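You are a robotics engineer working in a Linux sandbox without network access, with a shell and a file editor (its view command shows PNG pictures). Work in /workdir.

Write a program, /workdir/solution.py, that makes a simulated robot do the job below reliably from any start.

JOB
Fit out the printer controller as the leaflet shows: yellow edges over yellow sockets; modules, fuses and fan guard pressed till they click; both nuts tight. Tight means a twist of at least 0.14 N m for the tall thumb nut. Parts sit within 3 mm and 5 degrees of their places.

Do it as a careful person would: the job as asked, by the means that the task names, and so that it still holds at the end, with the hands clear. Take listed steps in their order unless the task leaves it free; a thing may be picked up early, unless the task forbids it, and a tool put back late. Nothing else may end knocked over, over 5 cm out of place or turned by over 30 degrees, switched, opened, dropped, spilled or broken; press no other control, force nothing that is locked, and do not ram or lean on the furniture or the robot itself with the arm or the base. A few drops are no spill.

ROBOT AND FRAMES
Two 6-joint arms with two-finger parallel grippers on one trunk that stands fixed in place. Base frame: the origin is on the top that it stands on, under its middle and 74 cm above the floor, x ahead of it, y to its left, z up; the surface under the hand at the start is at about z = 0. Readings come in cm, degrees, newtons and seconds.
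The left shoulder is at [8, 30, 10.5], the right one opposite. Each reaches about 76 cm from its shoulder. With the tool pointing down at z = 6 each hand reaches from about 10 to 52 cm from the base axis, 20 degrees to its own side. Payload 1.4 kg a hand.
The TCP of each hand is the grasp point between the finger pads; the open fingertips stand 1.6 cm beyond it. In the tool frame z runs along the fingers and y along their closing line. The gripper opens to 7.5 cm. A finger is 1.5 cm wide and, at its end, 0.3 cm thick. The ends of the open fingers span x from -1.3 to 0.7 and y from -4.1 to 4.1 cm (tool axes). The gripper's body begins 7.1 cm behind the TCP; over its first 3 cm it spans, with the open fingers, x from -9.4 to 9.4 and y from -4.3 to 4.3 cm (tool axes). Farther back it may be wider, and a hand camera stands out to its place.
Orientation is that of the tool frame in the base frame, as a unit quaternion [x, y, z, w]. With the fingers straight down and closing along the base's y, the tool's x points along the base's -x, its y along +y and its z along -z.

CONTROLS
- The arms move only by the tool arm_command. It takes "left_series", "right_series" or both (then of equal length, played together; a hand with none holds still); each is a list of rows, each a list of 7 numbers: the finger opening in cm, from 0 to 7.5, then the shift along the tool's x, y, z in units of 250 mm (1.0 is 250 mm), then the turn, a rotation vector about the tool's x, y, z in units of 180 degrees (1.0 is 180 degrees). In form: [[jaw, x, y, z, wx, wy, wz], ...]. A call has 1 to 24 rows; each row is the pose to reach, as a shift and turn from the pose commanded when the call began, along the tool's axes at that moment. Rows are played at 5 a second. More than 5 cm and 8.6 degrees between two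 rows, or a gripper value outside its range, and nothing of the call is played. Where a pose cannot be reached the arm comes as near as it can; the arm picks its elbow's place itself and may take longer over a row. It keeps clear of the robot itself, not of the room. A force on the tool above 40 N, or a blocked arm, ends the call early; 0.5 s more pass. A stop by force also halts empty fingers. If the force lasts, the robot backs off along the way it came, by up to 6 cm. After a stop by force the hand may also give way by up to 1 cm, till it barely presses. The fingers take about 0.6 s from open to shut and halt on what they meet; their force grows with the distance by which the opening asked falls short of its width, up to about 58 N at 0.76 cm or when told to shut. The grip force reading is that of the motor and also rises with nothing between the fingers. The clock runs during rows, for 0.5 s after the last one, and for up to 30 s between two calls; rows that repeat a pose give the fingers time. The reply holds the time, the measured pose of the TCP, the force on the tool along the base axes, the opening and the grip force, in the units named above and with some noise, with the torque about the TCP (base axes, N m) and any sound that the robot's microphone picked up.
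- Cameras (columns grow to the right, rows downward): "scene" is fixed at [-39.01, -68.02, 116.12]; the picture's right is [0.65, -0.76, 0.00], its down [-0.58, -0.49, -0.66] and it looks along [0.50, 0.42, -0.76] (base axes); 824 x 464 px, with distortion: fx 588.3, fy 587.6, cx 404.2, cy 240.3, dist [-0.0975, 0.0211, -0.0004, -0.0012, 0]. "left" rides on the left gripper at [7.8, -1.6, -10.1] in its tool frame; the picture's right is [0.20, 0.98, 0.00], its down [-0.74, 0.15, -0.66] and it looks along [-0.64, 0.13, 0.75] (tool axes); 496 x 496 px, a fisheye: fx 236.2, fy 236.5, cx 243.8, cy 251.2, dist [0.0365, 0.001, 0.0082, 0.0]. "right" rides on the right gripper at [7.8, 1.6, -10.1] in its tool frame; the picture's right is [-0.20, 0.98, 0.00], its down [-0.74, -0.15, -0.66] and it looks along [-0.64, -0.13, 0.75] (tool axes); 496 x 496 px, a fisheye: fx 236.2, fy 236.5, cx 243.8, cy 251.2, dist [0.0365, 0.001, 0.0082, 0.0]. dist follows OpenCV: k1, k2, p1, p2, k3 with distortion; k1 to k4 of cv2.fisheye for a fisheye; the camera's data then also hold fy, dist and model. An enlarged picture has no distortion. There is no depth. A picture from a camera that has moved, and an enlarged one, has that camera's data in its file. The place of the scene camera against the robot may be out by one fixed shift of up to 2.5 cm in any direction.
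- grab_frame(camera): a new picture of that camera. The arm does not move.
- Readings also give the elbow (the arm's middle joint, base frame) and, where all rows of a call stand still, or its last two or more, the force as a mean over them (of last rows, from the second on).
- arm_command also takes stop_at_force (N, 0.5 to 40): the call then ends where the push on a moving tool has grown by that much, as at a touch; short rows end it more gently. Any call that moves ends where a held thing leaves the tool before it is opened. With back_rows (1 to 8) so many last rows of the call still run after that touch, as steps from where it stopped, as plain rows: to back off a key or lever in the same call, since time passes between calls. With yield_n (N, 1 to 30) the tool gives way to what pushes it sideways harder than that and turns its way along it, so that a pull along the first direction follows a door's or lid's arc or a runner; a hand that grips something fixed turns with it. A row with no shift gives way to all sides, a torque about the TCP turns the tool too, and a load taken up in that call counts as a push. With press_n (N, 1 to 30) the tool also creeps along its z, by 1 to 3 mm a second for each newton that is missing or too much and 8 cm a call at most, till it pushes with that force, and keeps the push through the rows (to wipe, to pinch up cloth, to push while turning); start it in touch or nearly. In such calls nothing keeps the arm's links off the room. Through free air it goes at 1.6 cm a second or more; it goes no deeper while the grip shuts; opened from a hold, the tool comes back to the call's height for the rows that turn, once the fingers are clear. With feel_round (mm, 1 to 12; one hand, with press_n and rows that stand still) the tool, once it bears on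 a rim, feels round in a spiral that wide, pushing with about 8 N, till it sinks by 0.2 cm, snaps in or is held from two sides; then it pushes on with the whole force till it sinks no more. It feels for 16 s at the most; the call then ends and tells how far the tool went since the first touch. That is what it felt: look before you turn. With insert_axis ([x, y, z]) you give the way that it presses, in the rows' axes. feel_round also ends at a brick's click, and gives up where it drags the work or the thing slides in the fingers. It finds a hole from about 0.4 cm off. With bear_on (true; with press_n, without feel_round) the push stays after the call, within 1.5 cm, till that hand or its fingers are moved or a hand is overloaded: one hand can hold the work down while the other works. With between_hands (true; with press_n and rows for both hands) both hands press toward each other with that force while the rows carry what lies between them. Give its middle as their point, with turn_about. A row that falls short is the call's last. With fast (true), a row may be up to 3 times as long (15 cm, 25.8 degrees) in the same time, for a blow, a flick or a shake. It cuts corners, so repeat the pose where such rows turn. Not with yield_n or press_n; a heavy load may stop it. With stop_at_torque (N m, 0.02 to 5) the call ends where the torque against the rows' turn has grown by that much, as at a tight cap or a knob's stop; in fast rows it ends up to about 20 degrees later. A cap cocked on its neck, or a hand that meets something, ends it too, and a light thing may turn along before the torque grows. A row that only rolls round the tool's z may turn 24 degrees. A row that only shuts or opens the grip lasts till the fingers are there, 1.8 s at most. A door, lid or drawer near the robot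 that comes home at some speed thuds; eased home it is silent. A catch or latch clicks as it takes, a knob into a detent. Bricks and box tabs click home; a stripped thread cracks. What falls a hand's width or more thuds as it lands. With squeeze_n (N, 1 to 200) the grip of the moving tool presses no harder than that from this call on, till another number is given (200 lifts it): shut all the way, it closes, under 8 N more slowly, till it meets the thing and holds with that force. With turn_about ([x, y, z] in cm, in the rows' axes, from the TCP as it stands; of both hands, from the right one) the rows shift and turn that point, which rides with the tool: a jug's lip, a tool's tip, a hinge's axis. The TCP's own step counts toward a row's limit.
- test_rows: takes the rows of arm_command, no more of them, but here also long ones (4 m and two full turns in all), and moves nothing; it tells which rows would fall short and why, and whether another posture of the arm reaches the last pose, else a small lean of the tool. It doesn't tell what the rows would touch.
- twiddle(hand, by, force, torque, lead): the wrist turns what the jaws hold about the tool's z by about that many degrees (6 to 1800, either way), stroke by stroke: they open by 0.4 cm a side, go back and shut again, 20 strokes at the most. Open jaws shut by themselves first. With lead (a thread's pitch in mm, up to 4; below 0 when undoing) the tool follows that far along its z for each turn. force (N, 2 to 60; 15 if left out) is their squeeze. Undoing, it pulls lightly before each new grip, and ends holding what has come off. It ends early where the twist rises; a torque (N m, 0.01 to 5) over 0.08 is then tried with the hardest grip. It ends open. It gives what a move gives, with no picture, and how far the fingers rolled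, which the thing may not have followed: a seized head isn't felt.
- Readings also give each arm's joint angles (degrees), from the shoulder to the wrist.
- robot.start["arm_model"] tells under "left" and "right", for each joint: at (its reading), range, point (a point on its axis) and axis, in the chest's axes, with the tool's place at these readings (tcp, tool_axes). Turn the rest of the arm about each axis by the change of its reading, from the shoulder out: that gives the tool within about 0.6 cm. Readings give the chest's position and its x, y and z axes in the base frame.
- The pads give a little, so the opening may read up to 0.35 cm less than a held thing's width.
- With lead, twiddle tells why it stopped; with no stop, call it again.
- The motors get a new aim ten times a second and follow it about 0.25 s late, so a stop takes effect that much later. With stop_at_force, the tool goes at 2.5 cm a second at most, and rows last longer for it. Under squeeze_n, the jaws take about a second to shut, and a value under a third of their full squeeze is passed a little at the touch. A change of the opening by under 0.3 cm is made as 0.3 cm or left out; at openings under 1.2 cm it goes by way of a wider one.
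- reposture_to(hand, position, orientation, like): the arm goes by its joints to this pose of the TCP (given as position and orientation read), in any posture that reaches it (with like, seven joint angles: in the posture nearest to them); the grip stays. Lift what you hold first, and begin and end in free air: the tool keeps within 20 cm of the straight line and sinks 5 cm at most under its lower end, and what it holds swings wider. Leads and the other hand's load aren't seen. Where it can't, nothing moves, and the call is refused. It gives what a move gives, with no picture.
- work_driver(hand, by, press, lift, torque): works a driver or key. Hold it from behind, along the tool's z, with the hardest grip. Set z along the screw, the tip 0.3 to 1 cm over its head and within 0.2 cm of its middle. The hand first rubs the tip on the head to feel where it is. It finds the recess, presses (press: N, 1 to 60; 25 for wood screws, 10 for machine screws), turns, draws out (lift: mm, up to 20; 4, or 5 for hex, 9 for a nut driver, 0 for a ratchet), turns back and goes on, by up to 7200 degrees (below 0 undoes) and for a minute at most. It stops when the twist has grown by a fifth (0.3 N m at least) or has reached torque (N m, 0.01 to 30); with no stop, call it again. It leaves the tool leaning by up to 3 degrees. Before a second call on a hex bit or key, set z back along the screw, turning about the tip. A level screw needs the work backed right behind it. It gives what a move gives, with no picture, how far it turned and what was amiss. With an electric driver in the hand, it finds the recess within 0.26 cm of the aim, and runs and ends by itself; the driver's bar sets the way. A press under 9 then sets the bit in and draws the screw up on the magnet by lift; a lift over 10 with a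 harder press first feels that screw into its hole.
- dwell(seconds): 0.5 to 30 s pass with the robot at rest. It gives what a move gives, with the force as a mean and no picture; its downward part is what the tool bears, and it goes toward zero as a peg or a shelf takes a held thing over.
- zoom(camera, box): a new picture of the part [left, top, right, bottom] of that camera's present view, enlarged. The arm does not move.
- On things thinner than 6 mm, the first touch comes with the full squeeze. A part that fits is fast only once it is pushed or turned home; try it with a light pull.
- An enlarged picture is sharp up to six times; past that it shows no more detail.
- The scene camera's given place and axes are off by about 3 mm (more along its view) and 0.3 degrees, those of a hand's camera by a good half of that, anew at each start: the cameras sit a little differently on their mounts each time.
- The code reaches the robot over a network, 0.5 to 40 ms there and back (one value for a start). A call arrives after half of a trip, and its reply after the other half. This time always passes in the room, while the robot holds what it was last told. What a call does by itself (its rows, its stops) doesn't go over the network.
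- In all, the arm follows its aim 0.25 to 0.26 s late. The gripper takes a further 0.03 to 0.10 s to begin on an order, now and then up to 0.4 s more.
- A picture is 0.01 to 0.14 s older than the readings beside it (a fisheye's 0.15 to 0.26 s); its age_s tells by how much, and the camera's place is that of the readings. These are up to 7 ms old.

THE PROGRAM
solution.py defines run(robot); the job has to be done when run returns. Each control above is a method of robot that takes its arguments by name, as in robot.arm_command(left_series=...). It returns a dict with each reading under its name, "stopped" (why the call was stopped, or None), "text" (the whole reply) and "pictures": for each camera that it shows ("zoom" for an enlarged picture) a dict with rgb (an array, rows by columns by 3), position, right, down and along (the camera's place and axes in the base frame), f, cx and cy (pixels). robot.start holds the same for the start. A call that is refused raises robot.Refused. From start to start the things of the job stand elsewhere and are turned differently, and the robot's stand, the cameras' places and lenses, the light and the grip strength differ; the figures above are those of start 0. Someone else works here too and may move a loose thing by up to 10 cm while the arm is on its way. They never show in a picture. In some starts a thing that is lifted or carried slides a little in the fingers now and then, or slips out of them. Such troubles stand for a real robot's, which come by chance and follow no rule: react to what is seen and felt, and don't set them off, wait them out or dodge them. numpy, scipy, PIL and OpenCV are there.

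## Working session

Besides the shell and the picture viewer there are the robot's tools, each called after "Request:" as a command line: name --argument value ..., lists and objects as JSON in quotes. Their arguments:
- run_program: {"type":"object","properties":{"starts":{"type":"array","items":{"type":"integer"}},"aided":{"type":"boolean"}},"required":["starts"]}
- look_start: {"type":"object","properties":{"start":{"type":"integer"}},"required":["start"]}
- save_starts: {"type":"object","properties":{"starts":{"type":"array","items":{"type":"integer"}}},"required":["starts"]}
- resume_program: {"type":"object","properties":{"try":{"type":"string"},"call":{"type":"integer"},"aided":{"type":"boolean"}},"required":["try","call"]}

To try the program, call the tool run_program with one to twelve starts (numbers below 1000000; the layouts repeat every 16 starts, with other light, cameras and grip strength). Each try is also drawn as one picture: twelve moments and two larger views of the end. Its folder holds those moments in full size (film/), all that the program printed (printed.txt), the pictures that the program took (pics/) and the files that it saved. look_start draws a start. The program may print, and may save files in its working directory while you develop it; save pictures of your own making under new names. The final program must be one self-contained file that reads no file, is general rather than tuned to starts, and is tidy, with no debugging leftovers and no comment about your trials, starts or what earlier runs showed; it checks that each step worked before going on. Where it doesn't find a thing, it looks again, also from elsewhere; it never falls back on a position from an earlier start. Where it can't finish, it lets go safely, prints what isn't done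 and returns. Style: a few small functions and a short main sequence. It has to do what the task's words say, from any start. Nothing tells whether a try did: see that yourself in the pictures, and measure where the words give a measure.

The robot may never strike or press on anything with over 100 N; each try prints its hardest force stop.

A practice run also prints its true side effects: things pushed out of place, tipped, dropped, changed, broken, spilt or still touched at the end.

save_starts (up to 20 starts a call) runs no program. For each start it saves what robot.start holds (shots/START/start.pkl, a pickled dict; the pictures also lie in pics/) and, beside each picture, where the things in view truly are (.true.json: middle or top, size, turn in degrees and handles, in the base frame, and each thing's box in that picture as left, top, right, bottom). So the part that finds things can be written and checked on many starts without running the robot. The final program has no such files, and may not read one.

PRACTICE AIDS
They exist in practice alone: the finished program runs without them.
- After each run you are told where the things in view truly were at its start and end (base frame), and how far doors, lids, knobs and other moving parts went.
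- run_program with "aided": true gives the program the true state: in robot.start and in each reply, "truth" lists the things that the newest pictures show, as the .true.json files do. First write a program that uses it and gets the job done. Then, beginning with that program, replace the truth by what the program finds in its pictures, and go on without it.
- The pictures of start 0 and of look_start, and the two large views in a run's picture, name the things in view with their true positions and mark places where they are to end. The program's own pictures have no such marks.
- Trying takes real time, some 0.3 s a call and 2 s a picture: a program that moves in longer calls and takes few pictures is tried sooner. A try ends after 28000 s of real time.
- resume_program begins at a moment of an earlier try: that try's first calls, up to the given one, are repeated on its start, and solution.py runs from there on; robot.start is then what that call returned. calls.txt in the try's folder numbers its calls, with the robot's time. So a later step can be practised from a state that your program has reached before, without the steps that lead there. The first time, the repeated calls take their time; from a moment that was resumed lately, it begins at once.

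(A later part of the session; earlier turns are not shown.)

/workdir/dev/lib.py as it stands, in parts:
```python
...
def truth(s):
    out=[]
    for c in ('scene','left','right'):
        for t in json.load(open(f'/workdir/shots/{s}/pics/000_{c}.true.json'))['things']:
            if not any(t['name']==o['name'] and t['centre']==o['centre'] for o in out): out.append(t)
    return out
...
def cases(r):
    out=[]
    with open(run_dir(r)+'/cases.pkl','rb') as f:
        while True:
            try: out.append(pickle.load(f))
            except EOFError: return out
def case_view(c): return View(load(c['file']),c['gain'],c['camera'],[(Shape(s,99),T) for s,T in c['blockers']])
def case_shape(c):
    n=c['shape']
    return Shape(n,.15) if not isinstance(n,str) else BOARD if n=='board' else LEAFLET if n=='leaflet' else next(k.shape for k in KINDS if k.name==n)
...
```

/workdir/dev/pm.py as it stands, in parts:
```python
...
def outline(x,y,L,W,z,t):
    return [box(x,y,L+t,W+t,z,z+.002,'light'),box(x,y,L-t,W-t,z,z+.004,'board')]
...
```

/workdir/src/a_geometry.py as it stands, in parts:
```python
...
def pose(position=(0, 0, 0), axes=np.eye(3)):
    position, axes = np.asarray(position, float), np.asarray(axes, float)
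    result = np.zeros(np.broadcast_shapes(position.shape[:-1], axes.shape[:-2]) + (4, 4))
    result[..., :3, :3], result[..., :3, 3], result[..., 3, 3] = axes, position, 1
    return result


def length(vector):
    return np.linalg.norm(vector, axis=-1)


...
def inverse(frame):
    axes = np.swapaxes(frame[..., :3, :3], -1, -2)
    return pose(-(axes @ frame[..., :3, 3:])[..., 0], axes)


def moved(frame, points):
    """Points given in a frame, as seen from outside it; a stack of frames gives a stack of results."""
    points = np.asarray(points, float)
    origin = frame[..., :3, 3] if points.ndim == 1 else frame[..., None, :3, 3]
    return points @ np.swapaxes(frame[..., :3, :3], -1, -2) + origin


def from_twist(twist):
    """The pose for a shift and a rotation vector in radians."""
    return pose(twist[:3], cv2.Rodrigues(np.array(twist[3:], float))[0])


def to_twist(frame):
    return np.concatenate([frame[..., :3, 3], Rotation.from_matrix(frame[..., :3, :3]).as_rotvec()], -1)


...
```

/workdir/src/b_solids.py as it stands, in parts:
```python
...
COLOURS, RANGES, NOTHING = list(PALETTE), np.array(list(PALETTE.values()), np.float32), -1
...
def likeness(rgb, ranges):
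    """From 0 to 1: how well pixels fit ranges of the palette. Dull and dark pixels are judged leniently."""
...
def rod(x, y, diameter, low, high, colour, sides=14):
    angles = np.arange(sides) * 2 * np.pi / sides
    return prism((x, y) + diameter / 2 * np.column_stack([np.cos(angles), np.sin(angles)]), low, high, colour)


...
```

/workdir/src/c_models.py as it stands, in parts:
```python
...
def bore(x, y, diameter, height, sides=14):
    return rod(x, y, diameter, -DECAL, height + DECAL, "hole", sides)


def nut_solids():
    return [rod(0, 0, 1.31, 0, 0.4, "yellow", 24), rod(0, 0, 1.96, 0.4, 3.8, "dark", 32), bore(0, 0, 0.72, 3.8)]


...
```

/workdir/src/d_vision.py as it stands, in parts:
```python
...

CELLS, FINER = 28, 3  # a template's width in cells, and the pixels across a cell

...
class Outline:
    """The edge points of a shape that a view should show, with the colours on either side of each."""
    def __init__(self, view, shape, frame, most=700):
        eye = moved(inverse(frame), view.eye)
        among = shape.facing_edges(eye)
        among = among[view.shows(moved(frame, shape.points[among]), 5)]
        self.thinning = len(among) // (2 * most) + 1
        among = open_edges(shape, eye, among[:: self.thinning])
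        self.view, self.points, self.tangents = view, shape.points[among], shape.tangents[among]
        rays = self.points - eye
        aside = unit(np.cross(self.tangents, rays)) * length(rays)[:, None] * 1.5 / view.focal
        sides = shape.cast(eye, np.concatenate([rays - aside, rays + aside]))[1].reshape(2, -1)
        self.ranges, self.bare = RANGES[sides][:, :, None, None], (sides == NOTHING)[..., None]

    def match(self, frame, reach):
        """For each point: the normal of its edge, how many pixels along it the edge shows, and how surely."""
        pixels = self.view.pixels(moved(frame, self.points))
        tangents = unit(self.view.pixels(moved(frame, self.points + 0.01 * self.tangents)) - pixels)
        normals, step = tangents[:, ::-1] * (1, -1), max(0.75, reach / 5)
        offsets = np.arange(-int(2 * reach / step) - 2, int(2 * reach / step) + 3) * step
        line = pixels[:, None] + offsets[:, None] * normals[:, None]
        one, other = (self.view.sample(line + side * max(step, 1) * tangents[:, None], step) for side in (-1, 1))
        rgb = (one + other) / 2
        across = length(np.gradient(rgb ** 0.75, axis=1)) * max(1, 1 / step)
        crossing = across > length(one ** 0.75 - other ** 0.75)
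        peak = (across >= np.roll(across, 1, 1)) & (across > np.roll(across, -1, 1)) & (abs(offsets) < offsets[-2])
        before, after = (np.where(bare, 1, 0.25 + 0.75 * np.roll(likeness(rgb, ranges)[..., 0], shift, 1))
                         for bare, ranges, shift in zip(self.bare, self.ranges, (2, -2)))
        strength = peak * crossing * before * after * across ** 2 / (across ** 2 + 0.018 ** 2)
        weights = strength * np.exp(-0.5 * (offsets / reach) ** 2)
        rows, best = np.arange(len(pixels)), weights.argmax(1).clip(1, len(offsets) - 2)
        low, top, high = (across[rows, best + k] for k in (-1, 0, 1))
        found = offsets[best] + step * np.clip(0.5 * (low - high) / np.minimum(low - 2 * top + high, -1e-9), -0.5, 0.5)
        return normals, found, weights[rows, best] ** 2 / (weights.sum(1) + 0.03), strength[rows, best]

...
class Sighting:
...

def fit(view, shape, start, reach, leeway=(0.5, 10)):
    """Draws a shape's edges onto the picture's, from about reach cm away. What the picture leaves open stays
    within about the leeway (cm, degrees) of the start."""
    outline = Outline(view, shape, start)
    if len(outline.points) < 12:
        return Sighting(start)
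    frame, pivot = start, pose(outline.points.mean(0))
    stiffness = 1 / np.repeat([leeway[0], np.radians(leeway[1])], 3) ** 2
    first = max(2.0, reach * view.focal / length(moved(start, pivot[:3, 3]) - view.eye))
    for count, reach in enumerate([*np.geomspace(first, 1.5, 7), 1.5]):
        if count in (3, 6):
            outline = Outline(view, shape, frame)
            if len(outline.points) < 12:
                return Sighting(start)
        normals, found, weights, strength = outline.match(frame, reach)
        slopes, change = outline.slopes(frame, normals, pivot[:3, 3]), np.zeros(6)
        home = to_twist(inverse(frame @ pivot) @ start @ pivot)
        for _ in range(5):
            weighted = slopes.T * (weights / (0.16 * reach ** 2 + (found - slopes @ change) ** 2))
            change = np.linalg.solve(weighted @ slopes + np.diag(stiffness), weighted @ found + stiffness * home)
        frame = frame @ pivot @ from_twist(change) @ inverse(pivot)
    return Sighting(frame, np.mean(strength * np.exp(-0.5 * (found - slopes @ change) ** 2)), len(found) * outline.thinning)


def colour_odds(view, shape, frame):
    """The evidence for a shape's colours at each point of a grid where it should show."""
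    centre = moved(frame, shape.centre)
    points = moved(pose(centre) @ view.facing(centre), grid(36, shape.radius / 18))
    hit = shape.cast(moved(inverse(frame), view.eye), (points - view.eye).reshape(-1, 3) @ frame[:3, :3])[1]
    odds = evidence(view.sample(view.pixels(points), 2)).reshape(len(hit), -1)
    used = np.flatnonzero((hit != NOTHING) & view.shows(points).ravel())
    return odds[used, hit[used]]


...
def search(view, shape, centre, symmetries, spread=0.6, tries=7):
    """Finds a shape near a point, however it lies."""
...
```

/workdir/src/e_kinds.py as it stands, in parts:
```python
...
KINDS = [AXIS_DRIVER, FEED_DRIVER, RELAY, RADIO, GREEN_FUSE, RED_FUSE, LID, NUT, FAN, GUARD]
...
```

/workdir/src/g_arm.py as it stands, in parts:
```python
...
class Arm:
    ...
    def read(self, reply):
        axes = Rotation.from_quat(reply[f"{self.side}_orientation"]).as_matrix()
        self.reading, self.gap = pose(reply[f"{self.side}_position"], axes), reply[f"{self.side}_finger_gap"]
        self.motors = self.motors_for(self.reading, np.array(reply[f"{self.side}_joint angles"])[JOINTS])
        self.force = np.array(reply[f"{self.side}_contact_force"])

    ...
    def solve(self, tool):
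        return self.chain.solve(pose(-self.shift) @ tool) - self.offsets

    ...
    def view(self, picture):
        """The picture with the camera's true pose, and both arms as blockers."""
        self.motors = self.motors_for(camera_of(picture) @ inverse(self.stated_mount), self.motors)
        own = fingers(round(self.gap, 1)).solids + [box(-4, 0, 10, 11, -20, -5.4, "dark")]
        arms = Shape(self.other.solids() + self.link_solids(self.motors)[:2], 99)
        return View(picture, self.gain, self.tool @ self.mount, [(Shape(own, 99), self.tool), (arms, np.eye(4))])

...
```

View /workdir/pics/m.png

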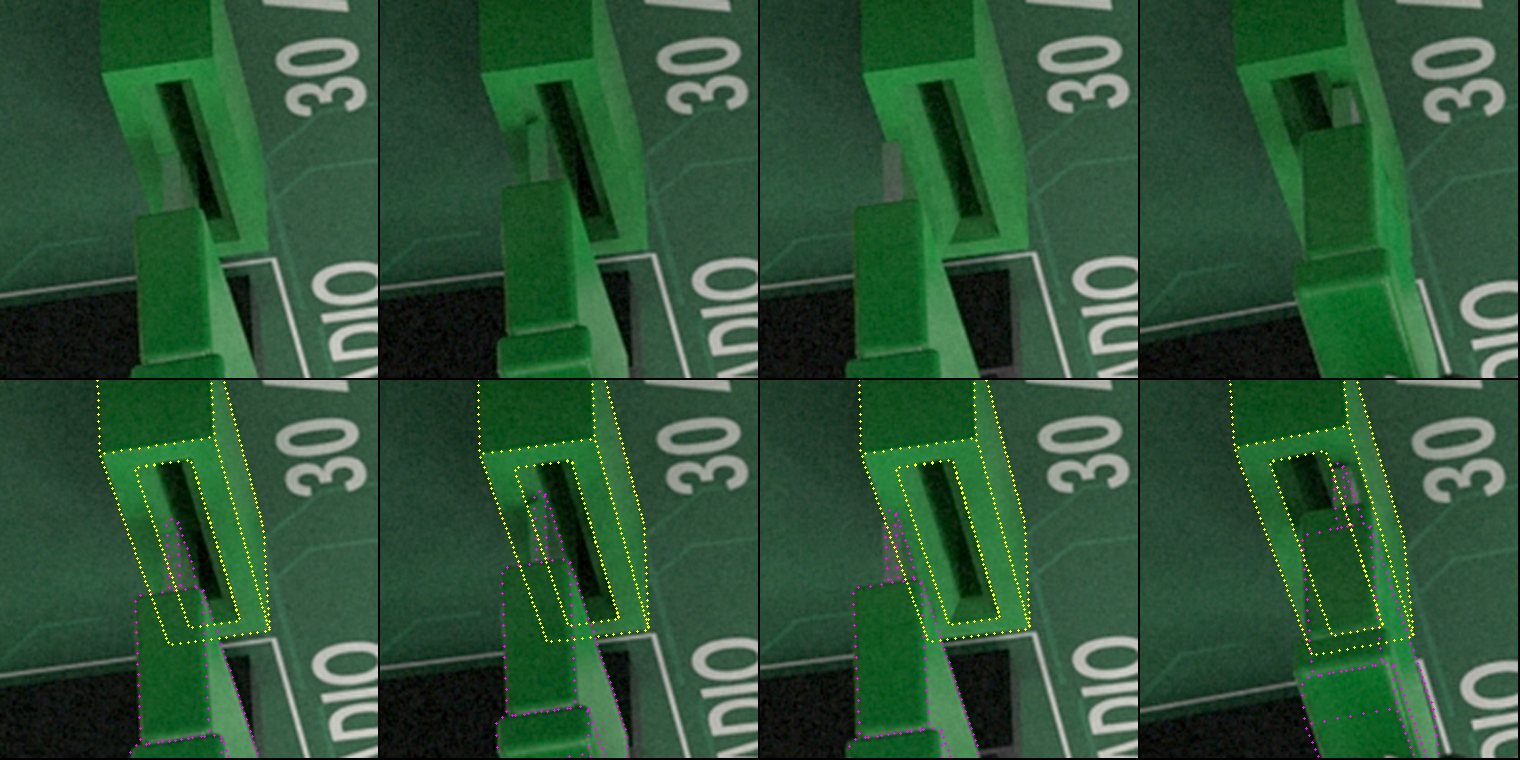

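```bash
cd /workdir/dev; python cs.py 380 4 015_start3:193:1.2r 015_start3:226:1.5r 015_start0:152:2r 015_start3:299:1.2r
```

```text
(no output)
```

View /workdir/pics/m.png

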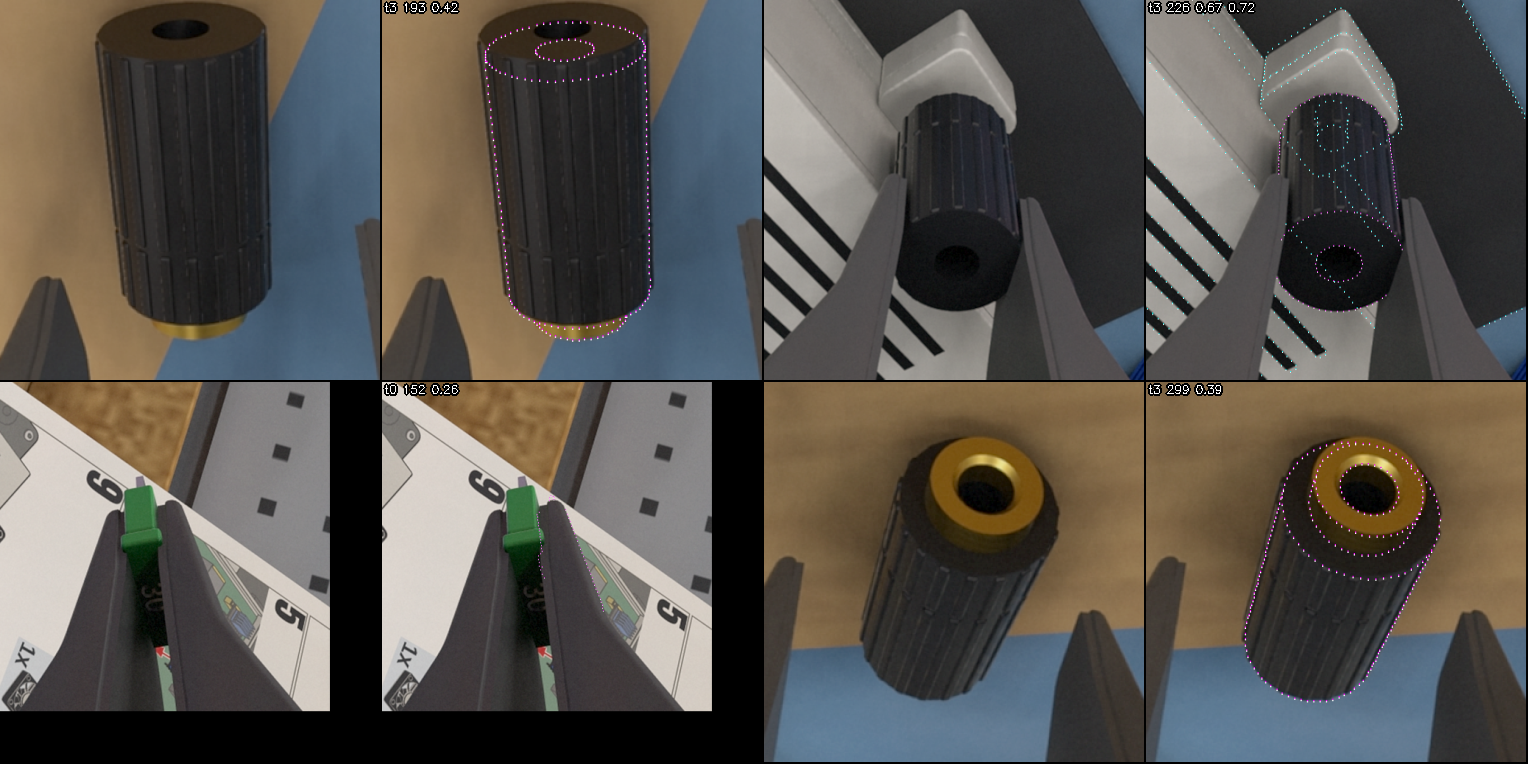

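```bash
cd /workdir; export OMP_NUM_THREADS=1 OPENBLAS_NUM_THREADS=1; python - <<'EOF'
p='src/d_vision.py'; s=open(p).read()
s=s.replace('''        self.ranges, self.bare = RANGES[sides][:, :, None, None], (sides == NOTHING)[..., None]
''','''        self.ranges = RANGES[np.where(sides == NOTHING, sides[::-1], sides)][:, :, None, None]
        self.bare = (sides == NOTHING)[..., None]
''')
s=s.replace('''    def match(self, frame, reach):
        """For each point: the normal of its edge, how many pixels along it the edge shows, and how surely."""''','''    def match(self, frame, reach, pivot):
        """For each point: its slopes, how many pixels off its edge shows, what weight that has, and how clear it is."""''')
old=s[s.index('        before, after = (np.where(bare'):s.index('        rows, best = np.arange')]
new='''        alike = np.array([np.roll(likeness(rgb, ranges)[..., 0], shift, 1) for ranges, shift in zip(self.ranges, (2, -2))])
        strength = peak * crossing * np.where(self.bare, 1, 0.25 + 0.75 * alike).prod(0) * across ** 2 / (across ** 2 + 0.018 ** 2)
        weights = strength * (1 - BARE * self.bare * alike).prod(0) * np.exp(-0.5 * (offsets / reach) ** 2)
'''
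s=s.replace(old,new)
s=s.replace("        return normals, found, weights[rows, best] ** 2","        return self.slopes(frame, normals, pivot), found, weights[rows, best] ** 2")
old=s[s.index('def fit(view'):s.index('def colour_odds')]
new='''def fit(view, shape, start, reach, leeway=(0.5, 10), also=()):
    """Draws a shape's edges onto those of a picture, and of any further ones, from about reach cm away. What they leave
    open stays within about the leeway (cm, degrees) of the start."""
    frame, stiffness = start, 1 / np.repeat([leeway[0], np.radians(leeway[1])], 3) ** 2
    first = max(2.0, reach * view.focal / length(moved(start, shape.centre) - view.eye))
    for count, reach in enumerate([*np.geomspace(first, 1.5, 7), 1.5]):
        if count % 3 == 0:
            outlines = [outline for each in (view, *also) if len((outline := Outline(each, shape, frame)).points) >= 12]
            if not outlines:
                return Sighting(start)
            pivot = pose(outlines[0].points.mean(0))
        slopes, found, weights, strength = map(np.concatenate, zip(*(outline.match(frame, reach, pivot[:3, 3]) for outline in outlines)))
        home, change = to_twist(inverse(frame @ pivot) @ start @ pivot), np.zeros(6)
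        for _ in range(5):
            weighted = slopes.T * (weights / (0.16 * reach ** 2 + (found - slopes @ change) ** 2))
            change = np.linalg.solve(weighted @ slopes + np.diag(stiffness), weighted @ found + stiffness * home)
        frame = frame @ pivot @ from_twist(change) @ inverse(pivot)
    return Sighting(frame, np.mean(strength * np.exp(-0.5 * (found - slopes @ change) ** 2)), len(found) * outlines[0].thinning)


'''
s=s.replace(old,new)
s=s.replace('CELLS, FINER = 28, 3 ','BARE = 0.8\nCELLS, FINER = 28, 3 ')
open(p,'w').write(s)
p='src/c_models.py'; s=open(p).read()
s=s.replace('rod(0, 0, 1.96, 0.4, 3.8, "dark", 32), bore(0, 0, 0.72, 3.8)','rod(0, 0, 1.92, 0.4, 3.8, "dark", 32), bore(0, 0, 0.68, 3.8)')
open(p,'w').write(s)
EOF
cd dev; cat > f7.py <<'EOF'
import lib
from lib import *
K={k.name:k for k in KINDS}; ALIAS={'heater relay':'relay','radio module':'radio','tall thumb nut':'thumb nut','cooling fan':'fan','controller lid':'lid'}
cs=[]
for r,s in (('015_start3',3),('015_start0',0)):
    tr=[(ALIAS.get(t['name'],t['name']),np.array(t['centre'])) for t in truth(s)]
    for c in cases(r):
        if c['fn']=='search' and c['shape'] in('thumb nut','relay','fan') and len(c['args'])==3 and c['args'][0][2]<1.6:
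            n,p=min(tr,key=lambda t:length(t[1][:2]-c['args'][0][:2]))
            if n==c['shape'] and length(p[:2]-c['args'][0][:2])<2: cs.append((c,p))
for b in (0,.8,.93):
    lib.BARE=b; out=[]
    for c,p in cs:
        s=search(case_view(c),case_shape(c),*c['args']); out.append('%s%d %.2f %.2f'%(c['shape'][0],c['call'],s.share,moved(s.frame,case_shape(c).centre)[2]))
    print(b,' | '.join(out))
EOF
python f7.py
```

```text
0 t135 0.37 1.00 | r138 0.53 0.86 | t141 0.42 -0.09 | t144 0.36 0.83 | r148 0.52 0.87 | f154 0.73 0.27 | t188 0.32 0.82 | t191 0.50 0.28 | t193 0.42 0.14 | t197 0.45 0.92 | r244 0.60 1.15 | r251 0.56 0.96 | f257 0.65 0.35 | t294 0.53 1.14 | t297 0.42 1.15 | t299 0.40 1.17 | t301 0.42 1.21 | f396 0.66 0.35 | r54 0.41 -0.14 | r57 0.55 1.12 | r59 0.13 1.85 | t65 0.67 0.83 | t69 0.62 0.70 | f77 0.73 0.65
0.8 t135 0.35 0.83 | r138 0.53 0.86 | t141 0.33 0.66 | t144 0.38 0.83 | r148 0.52 0.87 | f154 0.73 0.27 | t188 0.32 0.81 | t191 0.44 0.30 | t193 0.35 0.25 | t197 0.42 0.92 | r244 0.60 1.15 | r251 0.56 0.94 | f257 0.64 0.36 | t294 0.55 1.13 | t297 0.37 1.24 | t299 0.42 1.18 | t301 0.41 1.21 | f396 0.66 0.35 | r54 0.31 0.76 | r57 0.55 1.16 | r59 0.24 1.72 | t65 0.68 0.82 | t69 0.54 0.88 | f77 0.72 0.65
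0.93 t135 0.36 0.83 | r138 0.53 0.86 | t141 0.28 0.10 | t144 0.38 0.83 | r148 0.50 0.87 | f154 0.73 0.27 | t188 0.31 0.81 | t191 0.45 0.33 | t193 0.40 0.89 | t197 0.41 0.93 | r244 0.61 1.15 | r251 0.56 0.93 | f257 0.64 0.36 | t294 0.53 1.13 | t297 0.37 1.24 | t299 0.38 1.19 | t301 0.41 1.21 | f396 0.66 0.35 | r54 0.39 1.16 | r57 0.55 1.16 | r59 0.19 2.14 | t65 0.66 0.83 | t69 0.55 1.08 | f77 0.72 0.65
```

```bash
cd /workdir; wc -l src/*.py; ls dev; ls runs | tail -20
```

```text
   83 src/a_geometry.py
  115 src/b_solids.py
   91 src/c_models.py
  235 src/d_vision.py
   58 src/e_kinds.py
   43 src/f_chain.py
  227 src/g_arm.py
  113 src/h_chart.py
  121 src/i_bench.py
  141 src/j_survey.py
   83 src/k_finding.py
  143 src/l_grasps.py
  146 src/m_handling.py
   69 src/n_fitting.py
 1668 total
__pycache__
ba.py
benches
board0.pkl
board1.pkl
build.py
c1.py
c2.py
c3.py
c4.py
c5.py
c6.py
c7.py
cal_008_start0.pkl
cal_008_start16.pkl
cal_008_start32.pkl
cs.py
driver1.pkl
ex.py
f1.py
f2.py
f3.py
f4.py
f5.py
f6.py
f7.py
fan1.pkl
fuse1.pkl
guard1.pkl
hook.py
lg
lib.py
lid1.pkl
mont.py
nut1.pkl
old_solids.py
p1.py
p2.py
p3.py
pm.py
r_fric.py
r_play.py
r_survey.py
r_try.py
radio1.pkl
relay1.pkl
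t1.py
t2.py
t3.py
t4.py
t5.py
t6.py
t7.py
t8.py
v1.py
x2.py
012_start12
012_start13
012_start14
012_start15
012_start4
012_start5
012_start6
012_start7
012_start8
012_start9
013_start0
013_start3
014_start0
014_start3
015_start0
015_start3
015_start4
015_start5
016_start4
017_start4
```

```bash
cd /workdir; cat src/a_geometry.py src/b_solids.py src/c_models.py
```

```text
import contextlib
import functools
import itertools
from dataclasses import dataclass, field

import cv2
import numpy as np
from scipy.optimize import least_squares
from scipy.spatial.transform import Rotation

# ---------------------------------------------------------------- poses (4 x 4, or stacks of them; cm, degrees)

X, Y, Z = np.eye(3)


def pose(position=(0, 0, 0), axes=np.eye(3)):
    position, axes = np.asarray(position, float), np.asarray(axes, float)
    result = np.zeros(np.broadcast_shapes(position.shape[:-1], axes.shape[:-2]) + (4, 4))
    result[..., :3, :3], result[..., :3, 3], result[..., 3, 3] = axes, position, 1
    return result


def length(vector):
    return np.linalg.norm(vector, axis=-1)


def unit(vector):
    return np.asarray(vector, float) / np.maximum(length(vector), 1e-12)[..., None]


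def turn(axis, degrees, centre=(0, 0, 0)):
    """The turn about an axis through the centre."""
    x, y, z = unit(axis)
    cross, angle = np.array([[0, -z, y], [z, 0, -x], [-y, x, 0]]), np.radians(degrees)[..., None, None]
    axes = np.eye(3) + np.sin(angle) * cross + (1 - np.cos(angle)) * (cross @ cross)
    return pose(centre - axes @ np.asarray(centre, float), axes)


def inverse(frame):
    axes = np.swapaxes(frame[..., :3, :3], -1, -2)
    return pose(-(axes @ frame[..., :3, 3:])[..., 0], axes)


def moved(frame, points):
    """Points given in a frame, as seen from outside it; a stack of frames gives a stack of results."""
    points = np.asarray(points, float)
    origin = frame[..., :3, 3] if points.ndim == 1 else frame[..., None, :3, 3]
    return points @ np.swapaxes(frame[..., :3, :3], -1, -2) + origin


def from_twist(twist):
    """The pose for a shift and a rotation vector in radians."""
    return pose(twist[:3], cv2.Rodrigues(np.array(twist[3:], float))[0])


def to_twist(frame):
    return np.concatenate([frame[..., :3, 3], Rotation.from_matrix(frame[..., :3, :3]).as_rotvec()], -1)


def apart(first, second):
    """Distance and angle between two poses."""
    twist = to_twist(inverse(first) @ second)
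    return length(twist[..., :3]), np.degrees(length(twist[..., 3:]))


def between(first, second, share):
    return first @ from_twist(share * to_twist(inverse(first) @ second))


def angle_between(first, second):
    return np.degrees(np.arccos(np.clip((unit(first) * unit(second)).sum(-1), -1, 1)))


def swing(axis, first, second):
    """The angle about the axis that takes the first direction towards the second."""
    flat = (first * second).sum(-1) - (first @ axis) * (second @ axis)
    return np.degrees(np.arctan2(np.cross(first, second) @ axis, flat))


def frame_along(z_axis, x_hint, position=(0, 0, 0)):
    y_axis = unit(np.cross(z_axis, x_hint))
    z_axis = np.broadcast_to(unit(z_axis), y_axis.shape)
    return pose(position, np.stack([np.cross(y_axis, z_axis), y_axis, z_axis], -1))
# ---------------------------------------------------------------- colours

MAT = np.array([66, 92, 119]) / 255
PALETTE = {  # ranges of hue, saturation and brightness, once a picture is balanced on the mat
    "blue": (218, 234, 0.55, 1.00, 0.10, 9.00),
    "red": (-2, 9, 0.50, 1.00, 0.12, 9.00),
    "green": (115, 138, 0.35, 1.00, 0.14, 9.00),
    "yellow": (39, 54, 0.55, 1.00, 0.12, 9.00),
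    "teal": (165, 190, 0.45, 1.00, 0.07, 9.00),
    "dark": (-180, 180, 0.00, 0.22, 0.00, 0.27),
    "grey": (-180, 180, 0.00, 0.16, 0.08, 0.60),
    "light": (-180, 180, 0.00, 0.20, 0.22, 9.00),
    "board": (124, 145, 0.28, 0.62, 0.12, 0.60),
    "mat": (205, 214, 0.33, 0.52, 0.12, 0.80),
    "wood": (26, 35, 0.48, 0.72, 0.12, 1.00),
    "pink": (-15, -5, 0.30, 0.45, 0.25, 1.20),
    "hole": (-180, 180, 0.00, 1.00, 0.00, 9.00),
}
COLOURS, RANGES, NOTHING = list(PALETTE), np.array(list(PALETTE.values()), np.float32), -1
BACKGROUND = np.array([dict(mat=1, wood=1, pink=1, dark=0.3, board=0.3, light=0.1).get(c, 0) for c in COLOURS], np.float32)


def likeness(rgb, ranges):
    """From 0 to 1: how well pixels fit ranges of the palette. Dull and dark pixels are judged leniently."""
    hue, saturation, value = np.moveaxis(cv2.cvtColor(rgb, cv2.COLOR_RGB2HSV)[..., None], -2, 0)
    hue_from, hue_to, dullest, fullest, darkest, brightest = np.moveaxis(ranges, -1, 0)
    off_hue = abs((hue - (hue_from + hue_to) / 2 + 180) % 360 - 180) - (hue_to - hue_from) / 2
    misses = (off_hue / (3.5 + 0.5 / (saturation * value + 0.001)),
              np.maximum(dullest - saturation, saturation - fullest) / (0.07 + 0.012 / (value + 0.001)),
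              np.maximum(darkest - value, value - brightest) / (0.02 + 0.2 * value))
    return np.exp(-sum(np.maximum(miss, 0) ** 2 for miss in misses))


# ---------------------------------------------------------------- shapes made of convex solids

def prism(outline, low, high, colour):
    """A solid as its lower ring, its upper ring (both anticlockwise) and its colour."""
    rings = [np.column_stack([outline, np.full(len(outline), z)]) for z in (low, high)]
    return rings[0], rings[1], colour


def box(x, y, long, wide, low, high, colour, corner=0.0):
    outline = np.array([(1, 1), (-1, 1), (-1, -1), (1, -1)]) * (long / 2 - corner, wide / 2 - corner) + (x, y)
    if corner:
        angles = np.radians(np.arange(4)[:, None] * 90 + np.linspace(0, 90, 4))
        outline = outline[:, None] + corner * np.stack([np.cos(angles), np.sin(angles)], -1)
    return prism(outline.reshape(-1, 2), low, high, colour)


def rod(x, y, diameter, low, high, colour, sides=14):
    angles = np.arange(sides) * 2 * np.pi / sides
    return prism((x, y) + diameter / 2 * np.column_stack([np.cos(angles), np.sin(angles)]), low, high, colour)


def bar(start, end, radius):
    """A block about a line."""
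    frame = frame_along(end - start, X + 0.3 * Y, start)
    return placed(frame, [rod(0, 0, 2.1 * radius, -radius, length(end - start) + radius, "dark", 8)])[0]


def placed(frame, solids):
    return [(moved(frame, low), moved(frame, high), colour) for low, high, colour in solids]


class Shape:
    """Convex solids that can be hit by rays, with points spaced along their edges."""

    def __init__(self, solids, spacing=0.1):
        self.solids, self.spans = solids, []
        normals, anchors, corners, edges = [], [], [], []
        for low, high, _ in solids:
            n, face, corner = len(low), len(normals), len(corners)
            self.spans.append(slice(face, face + n + 2))
            cap = unit(np.cross(low[1] - low[0], low[-1] - low[0]))
            normals += [*unit(np.cross(np.roll(low, -1, 0) - low, high - low)), -cap, cap]
            anchors += [*low, low[0], high[0]]
            corners += [*low, *high]
            for i, j in zip(range(n), np.roll(range(n), -1)):
                edges += [(corner + i, corner + j, face + i, face + n),
                          (corner + n + i, corner + n + j, face + i, face + n + 1),
                          (corner + j, corner + n + j, face + i, face + j)]
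        self.normals, self.corners, edges = np.array(normals), np.array(corners), np.array(edges)
        self.offsets = (self.normals * anchors).sum(1)
        self.colours = np.array([COLOURS.index(solid[2]) for solid in solids])
        self.centre = (self.corners.min(0) + self.corners.max(0)) / 2
        self.radius = length(self.corners - self.centre).max()
        counts = np.floor(length(self.corners[edges[:, 1]] - self.corners[edges[:, 0]]) / spacing + 0.7).astype(int)
        shares = np.concatenate([(np.arange(count) + 0.5) / max(count, 1) for count in counts])[:, None]
        start, end, *self.faces = np.repeat(edges, counts, axis=0).T
        along = self.corners[end] - self.corners[start]
        self.points, self.tangents = self.corners[start] + shares * along, unit(along)
        self.sharp = (self.normals[self.faces[0]] * self.normals[self.faces[1]]).sum(1) < 0.6

    def cast(self, eye, rays):
        """For rays from one point: how many ray lengths away each hits, and the colour that it hits."""
        rays, normals = rays.T.astype(np.float32), self.normals.astype(np.float32)
        heights = (self.offsets - self.normals @ eye).astype(np.float32)[:, None]
        depth, colour = np.full(rays.shape[1], np.inf, np.float32), np.full(rays.shape[1], NOTHING)
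        for span, paint in zip(self.spans, self.colours):
            slopes = normals[span] @ rays + np.float32(1e-12)
            steps = heights[span] / slopes
            enter, leave = np.where(slopes < 0, steps, -1e9).max(0), np.where(slopes > 0, steps, 1e9).min(0)
            hit = (enter > 0) & (enter <= leave) & (enter < depth)
            depth[hit], colour[hit] = enter[hit], paint
        return depth, colour

    def facing_edges(self, eye):
        """Indices of the edge points that make a line as seen from the eye, unless something hides them."""
        one, other = (self.normals @ eye > self.offsets)[np.array(self.faces)]
        return np.flatnonzero((one != other) | (one & other & self.sharp))

    def clearance(self, points):
        """At least how far points lie outside the shape."""
        heights = self.normals @ points.reshape(-1, 3).T - self.offsets[:, None]
        return np.min([heights[span].max(0) for span in self.spans], 0).reshape(points.shape[:-1])
# ---------------------------------------------------------------- the things of the job, to size
# A part's origin is under its middle, its z is the way that it is fitted up, and its yellow edge is at +y.

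PITCH, DECAL, QUADRANTS = 0.254, 0.002, list(itertools.product((1, -1), repeat=2))
PCB_TOP, SOCKET_TOP, SEATED, STUD_Y, FAN_HOLES = 1.34, 2.13, 1.53, 9.2, 1.6


def pin_rows(apart_by, yellow_pins, dark_pins):
    solids = []
    for y, count, colour in ((apart_by / 2, yellow_pins, "yellow"), (-apart_by / 2, dark_pins, "dark")):
        solids += [box((k - (count - 1) / 2) * PITCH, y, 0.066, 0.066, 0, 0.6, "yellow") for k in range(count)]
        solids.append(box(0, y, count * PITCH, 0.24, 0.6, 0.85, colour))
    return solids


def driver_solids(colour):
    fins = [box(0, 0.24 * k, 1.4, 0.1, 1.3, 2.3, colour) for k in range(-2, 3)]
    return pin_rows(1.27, 8, 8) + fins + [box(0, 0, 2.03, 1.51, 0.85, 1.0, "dark"), box(0, 0, 1.4, 1.07, 1.0, 1.3, colour),
                                          box(0, 0.65, 2.0, 0.19, 1.0, 1.1, "yellow")]


def relay_solids():
    return pin_rows(1.0, 6, 4) + [box(0, 0, 1.87, 1.56, 0.86, 2.35, "grey"), box(0, 0.68, 1.77, 0.22, 2.35, 2.38, "yellow")]


def radio_solids():
    return pin_rows(2.0, 7, 7) + [box(0.3, 0, 2.89, 2.39, 0.85, 0.99, "blue"), box(-0.06, 0, 1.54, 1.45, 0.99, 1.48, "light"),
                                  box(0, 1.09, 1.72, 0.215, 0.99, 1.08, "yellow")]


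def fuse_solids(colour):
    blades = [box(0, y, 0.06, 0.53, 0, 0.63, "light") for y in (0.47, -0.47)]
    return blades + [box(0, 0, 0.38, 1.9, 0.63, 1.58, colour), box(0, 0, 0.5, 1.9, 1.58, 1.875, colour)]


def bore(x, y, diameter, height, sides=14):
    return rod(x, y, diameter, -DECAL, height + DECAL, "hole", sides)


def nut_solids():
    return [rod(0, 0, 1.31, 0, 0.4, "yellow", 24), rod(0, 0, 1.92, 0.4, 3.8, "dark", 32), bore(0, 0, 0.68, 3.8)]


def fan_solids():
    holes = [bore(a * FAN_HOLES, b * FAN_HOLES, 0.49, 1) for a, b in QUADRANTS]
    return holes + [box(0, 0, 4.02, 4.02, 0, 1, "dark", 0.32), rod(0, 0, 3.7, -DECAL, 1 + DECAL, "dark", 32),
                    rod(0, 0, 1.51, 1, 1 + 2 * DECAL, "light", 24)]


def guard_solids():
    holes = [bore(a * FAN_HOLES, b * FAN_HOLES, 0.44, 0.79) for a, b in QUADRANTS]
    bars = [box(0, y, 2 * np.sqrt(1.33 ** 2 - y ** 2), 0.16, -2 * DECAL, 0.79 + 2 * DECAL, "yellow") for y in (-0.9, -0.3, 0.3, 0.9)]
    return holes + bars + [box(0, 0, 4.2, 4.2, 0, 0.79, "yellow", 0.3), bore(0, 0, 2.66, 0.79, 32)]


def lid_solids():
    solids = [box(0, 0, 11.4, 16.4, 0, 3.2, "light"), box(0, 0, 4.8, 4.8, 3.2, 4.59, "teal", 0.42),
              rod(0, 0, 3.6, 4.59, 4.59 + DECAL, "teal", 32)]
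    solids += [rod(a * FAN_HOLES, b * FAN_HOLES, 0.38, 4.59, 6.15, "teal") for a, b in QUADRANTS]
    for side in (1, -1):
        solids += [box(0, side * STUD_Y, 2, 2, 0, 0.68, "light", 0.2), rod(0, side * STUD_Y, 0.65, 0.68, 0.68 + DECAL, "hole")]
        solids += [box(0, side * (4.2 + 0.7 * k), 6, 0.24, 3.2, 3.2 + DECAL, "dark") for k in range(5)]
    return solids


DRIVER_SPOTS, RELAY_SPOTS = [(2.6, 5.4), (2.6, 1.8), (2.6, -1.8), (2.6, -5.4)], [(-2.4, 5.4), (-2.4, 1.8)]
RADIO_SPOT, FUSE_SPOTS = (-2.6, -1.9), {"green": (-3.6, -5.6), "red": (-1.0, -5.6)}


def socket(x, y, long, wide, colour, wall=0.085):
    return [box(x, y, long, wide, PCB_TOP, SOCKET_TOP, colour),
            box(x, y, long - 2 * wall, wide - 2 * wall, SOCKET_TOP, SOCKET_TOP + DECAL, "dark")]


def module_sockets(x, y, apart_by, yellow_pins, dark_pins):
    return (socket(x, y + apart_by / 2, yellow_pins * PITCH + 0.205, 0.5, "yellow")
            + socket(x, y - apart_by / 2, dark_pins * PITCH + 0.205, 0.5, "dark")
            + [box(x, y, 2.45, 2.86, PCB_TOP, PCB_TOP + DECAL, "light"), box(x, y, 2.31, 2.71, PCB_TOP, PCB_TOP + 2 * DECAL, "board")])


def board_solids():
    """The plate with its tray and circuit board; the origin is under the plate's middle."""
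    solids = [box(0, 0, 16, 24, 0, 0.4, "dark", 0.6), box(0, 0, 10, 15, 0.4, PCB_TOP, "board")]
    for side in (1, -1):
        solids += [box(side * 5.56, 0, 0.3, 16.42, 0.4, 1.62, "light"), box(0, side * 8.06, 11.42, 0.3, 0.4, 1.62, "light"),
                   box(0, side * 9.16, 2, 1.9, 0.4, 1.56, "light", 0.2), rod(0, side * STUD_Y, 0.55, 1.56, 3.07, "grey")]
    for spots, *sizes in ((DRIVER_SPOTS, 1.27, 8, 8), (RELAY_SPOTS, 1.0, 6, 4), ([RADIO_SPOT], 2.0, 7, 7)):
        solids += [solid for spot in spots for solid in module_sockets(*spot, *sizes)]
    solids += [solid for colour, spot in FUSE_SPOTS.items() for solid in socket(*spot, 0.66, 2.0, colour, 0.165)]
    solids += [rod(4.3, y, 0.65, PCB_TOP, 1.98, "light") for y in (-3.6, 0, 3.6)]
    return solids + [box(-0.2, 3.6, 1.0, 1.2, PCB_TOP, 1.455, "dark")]
```

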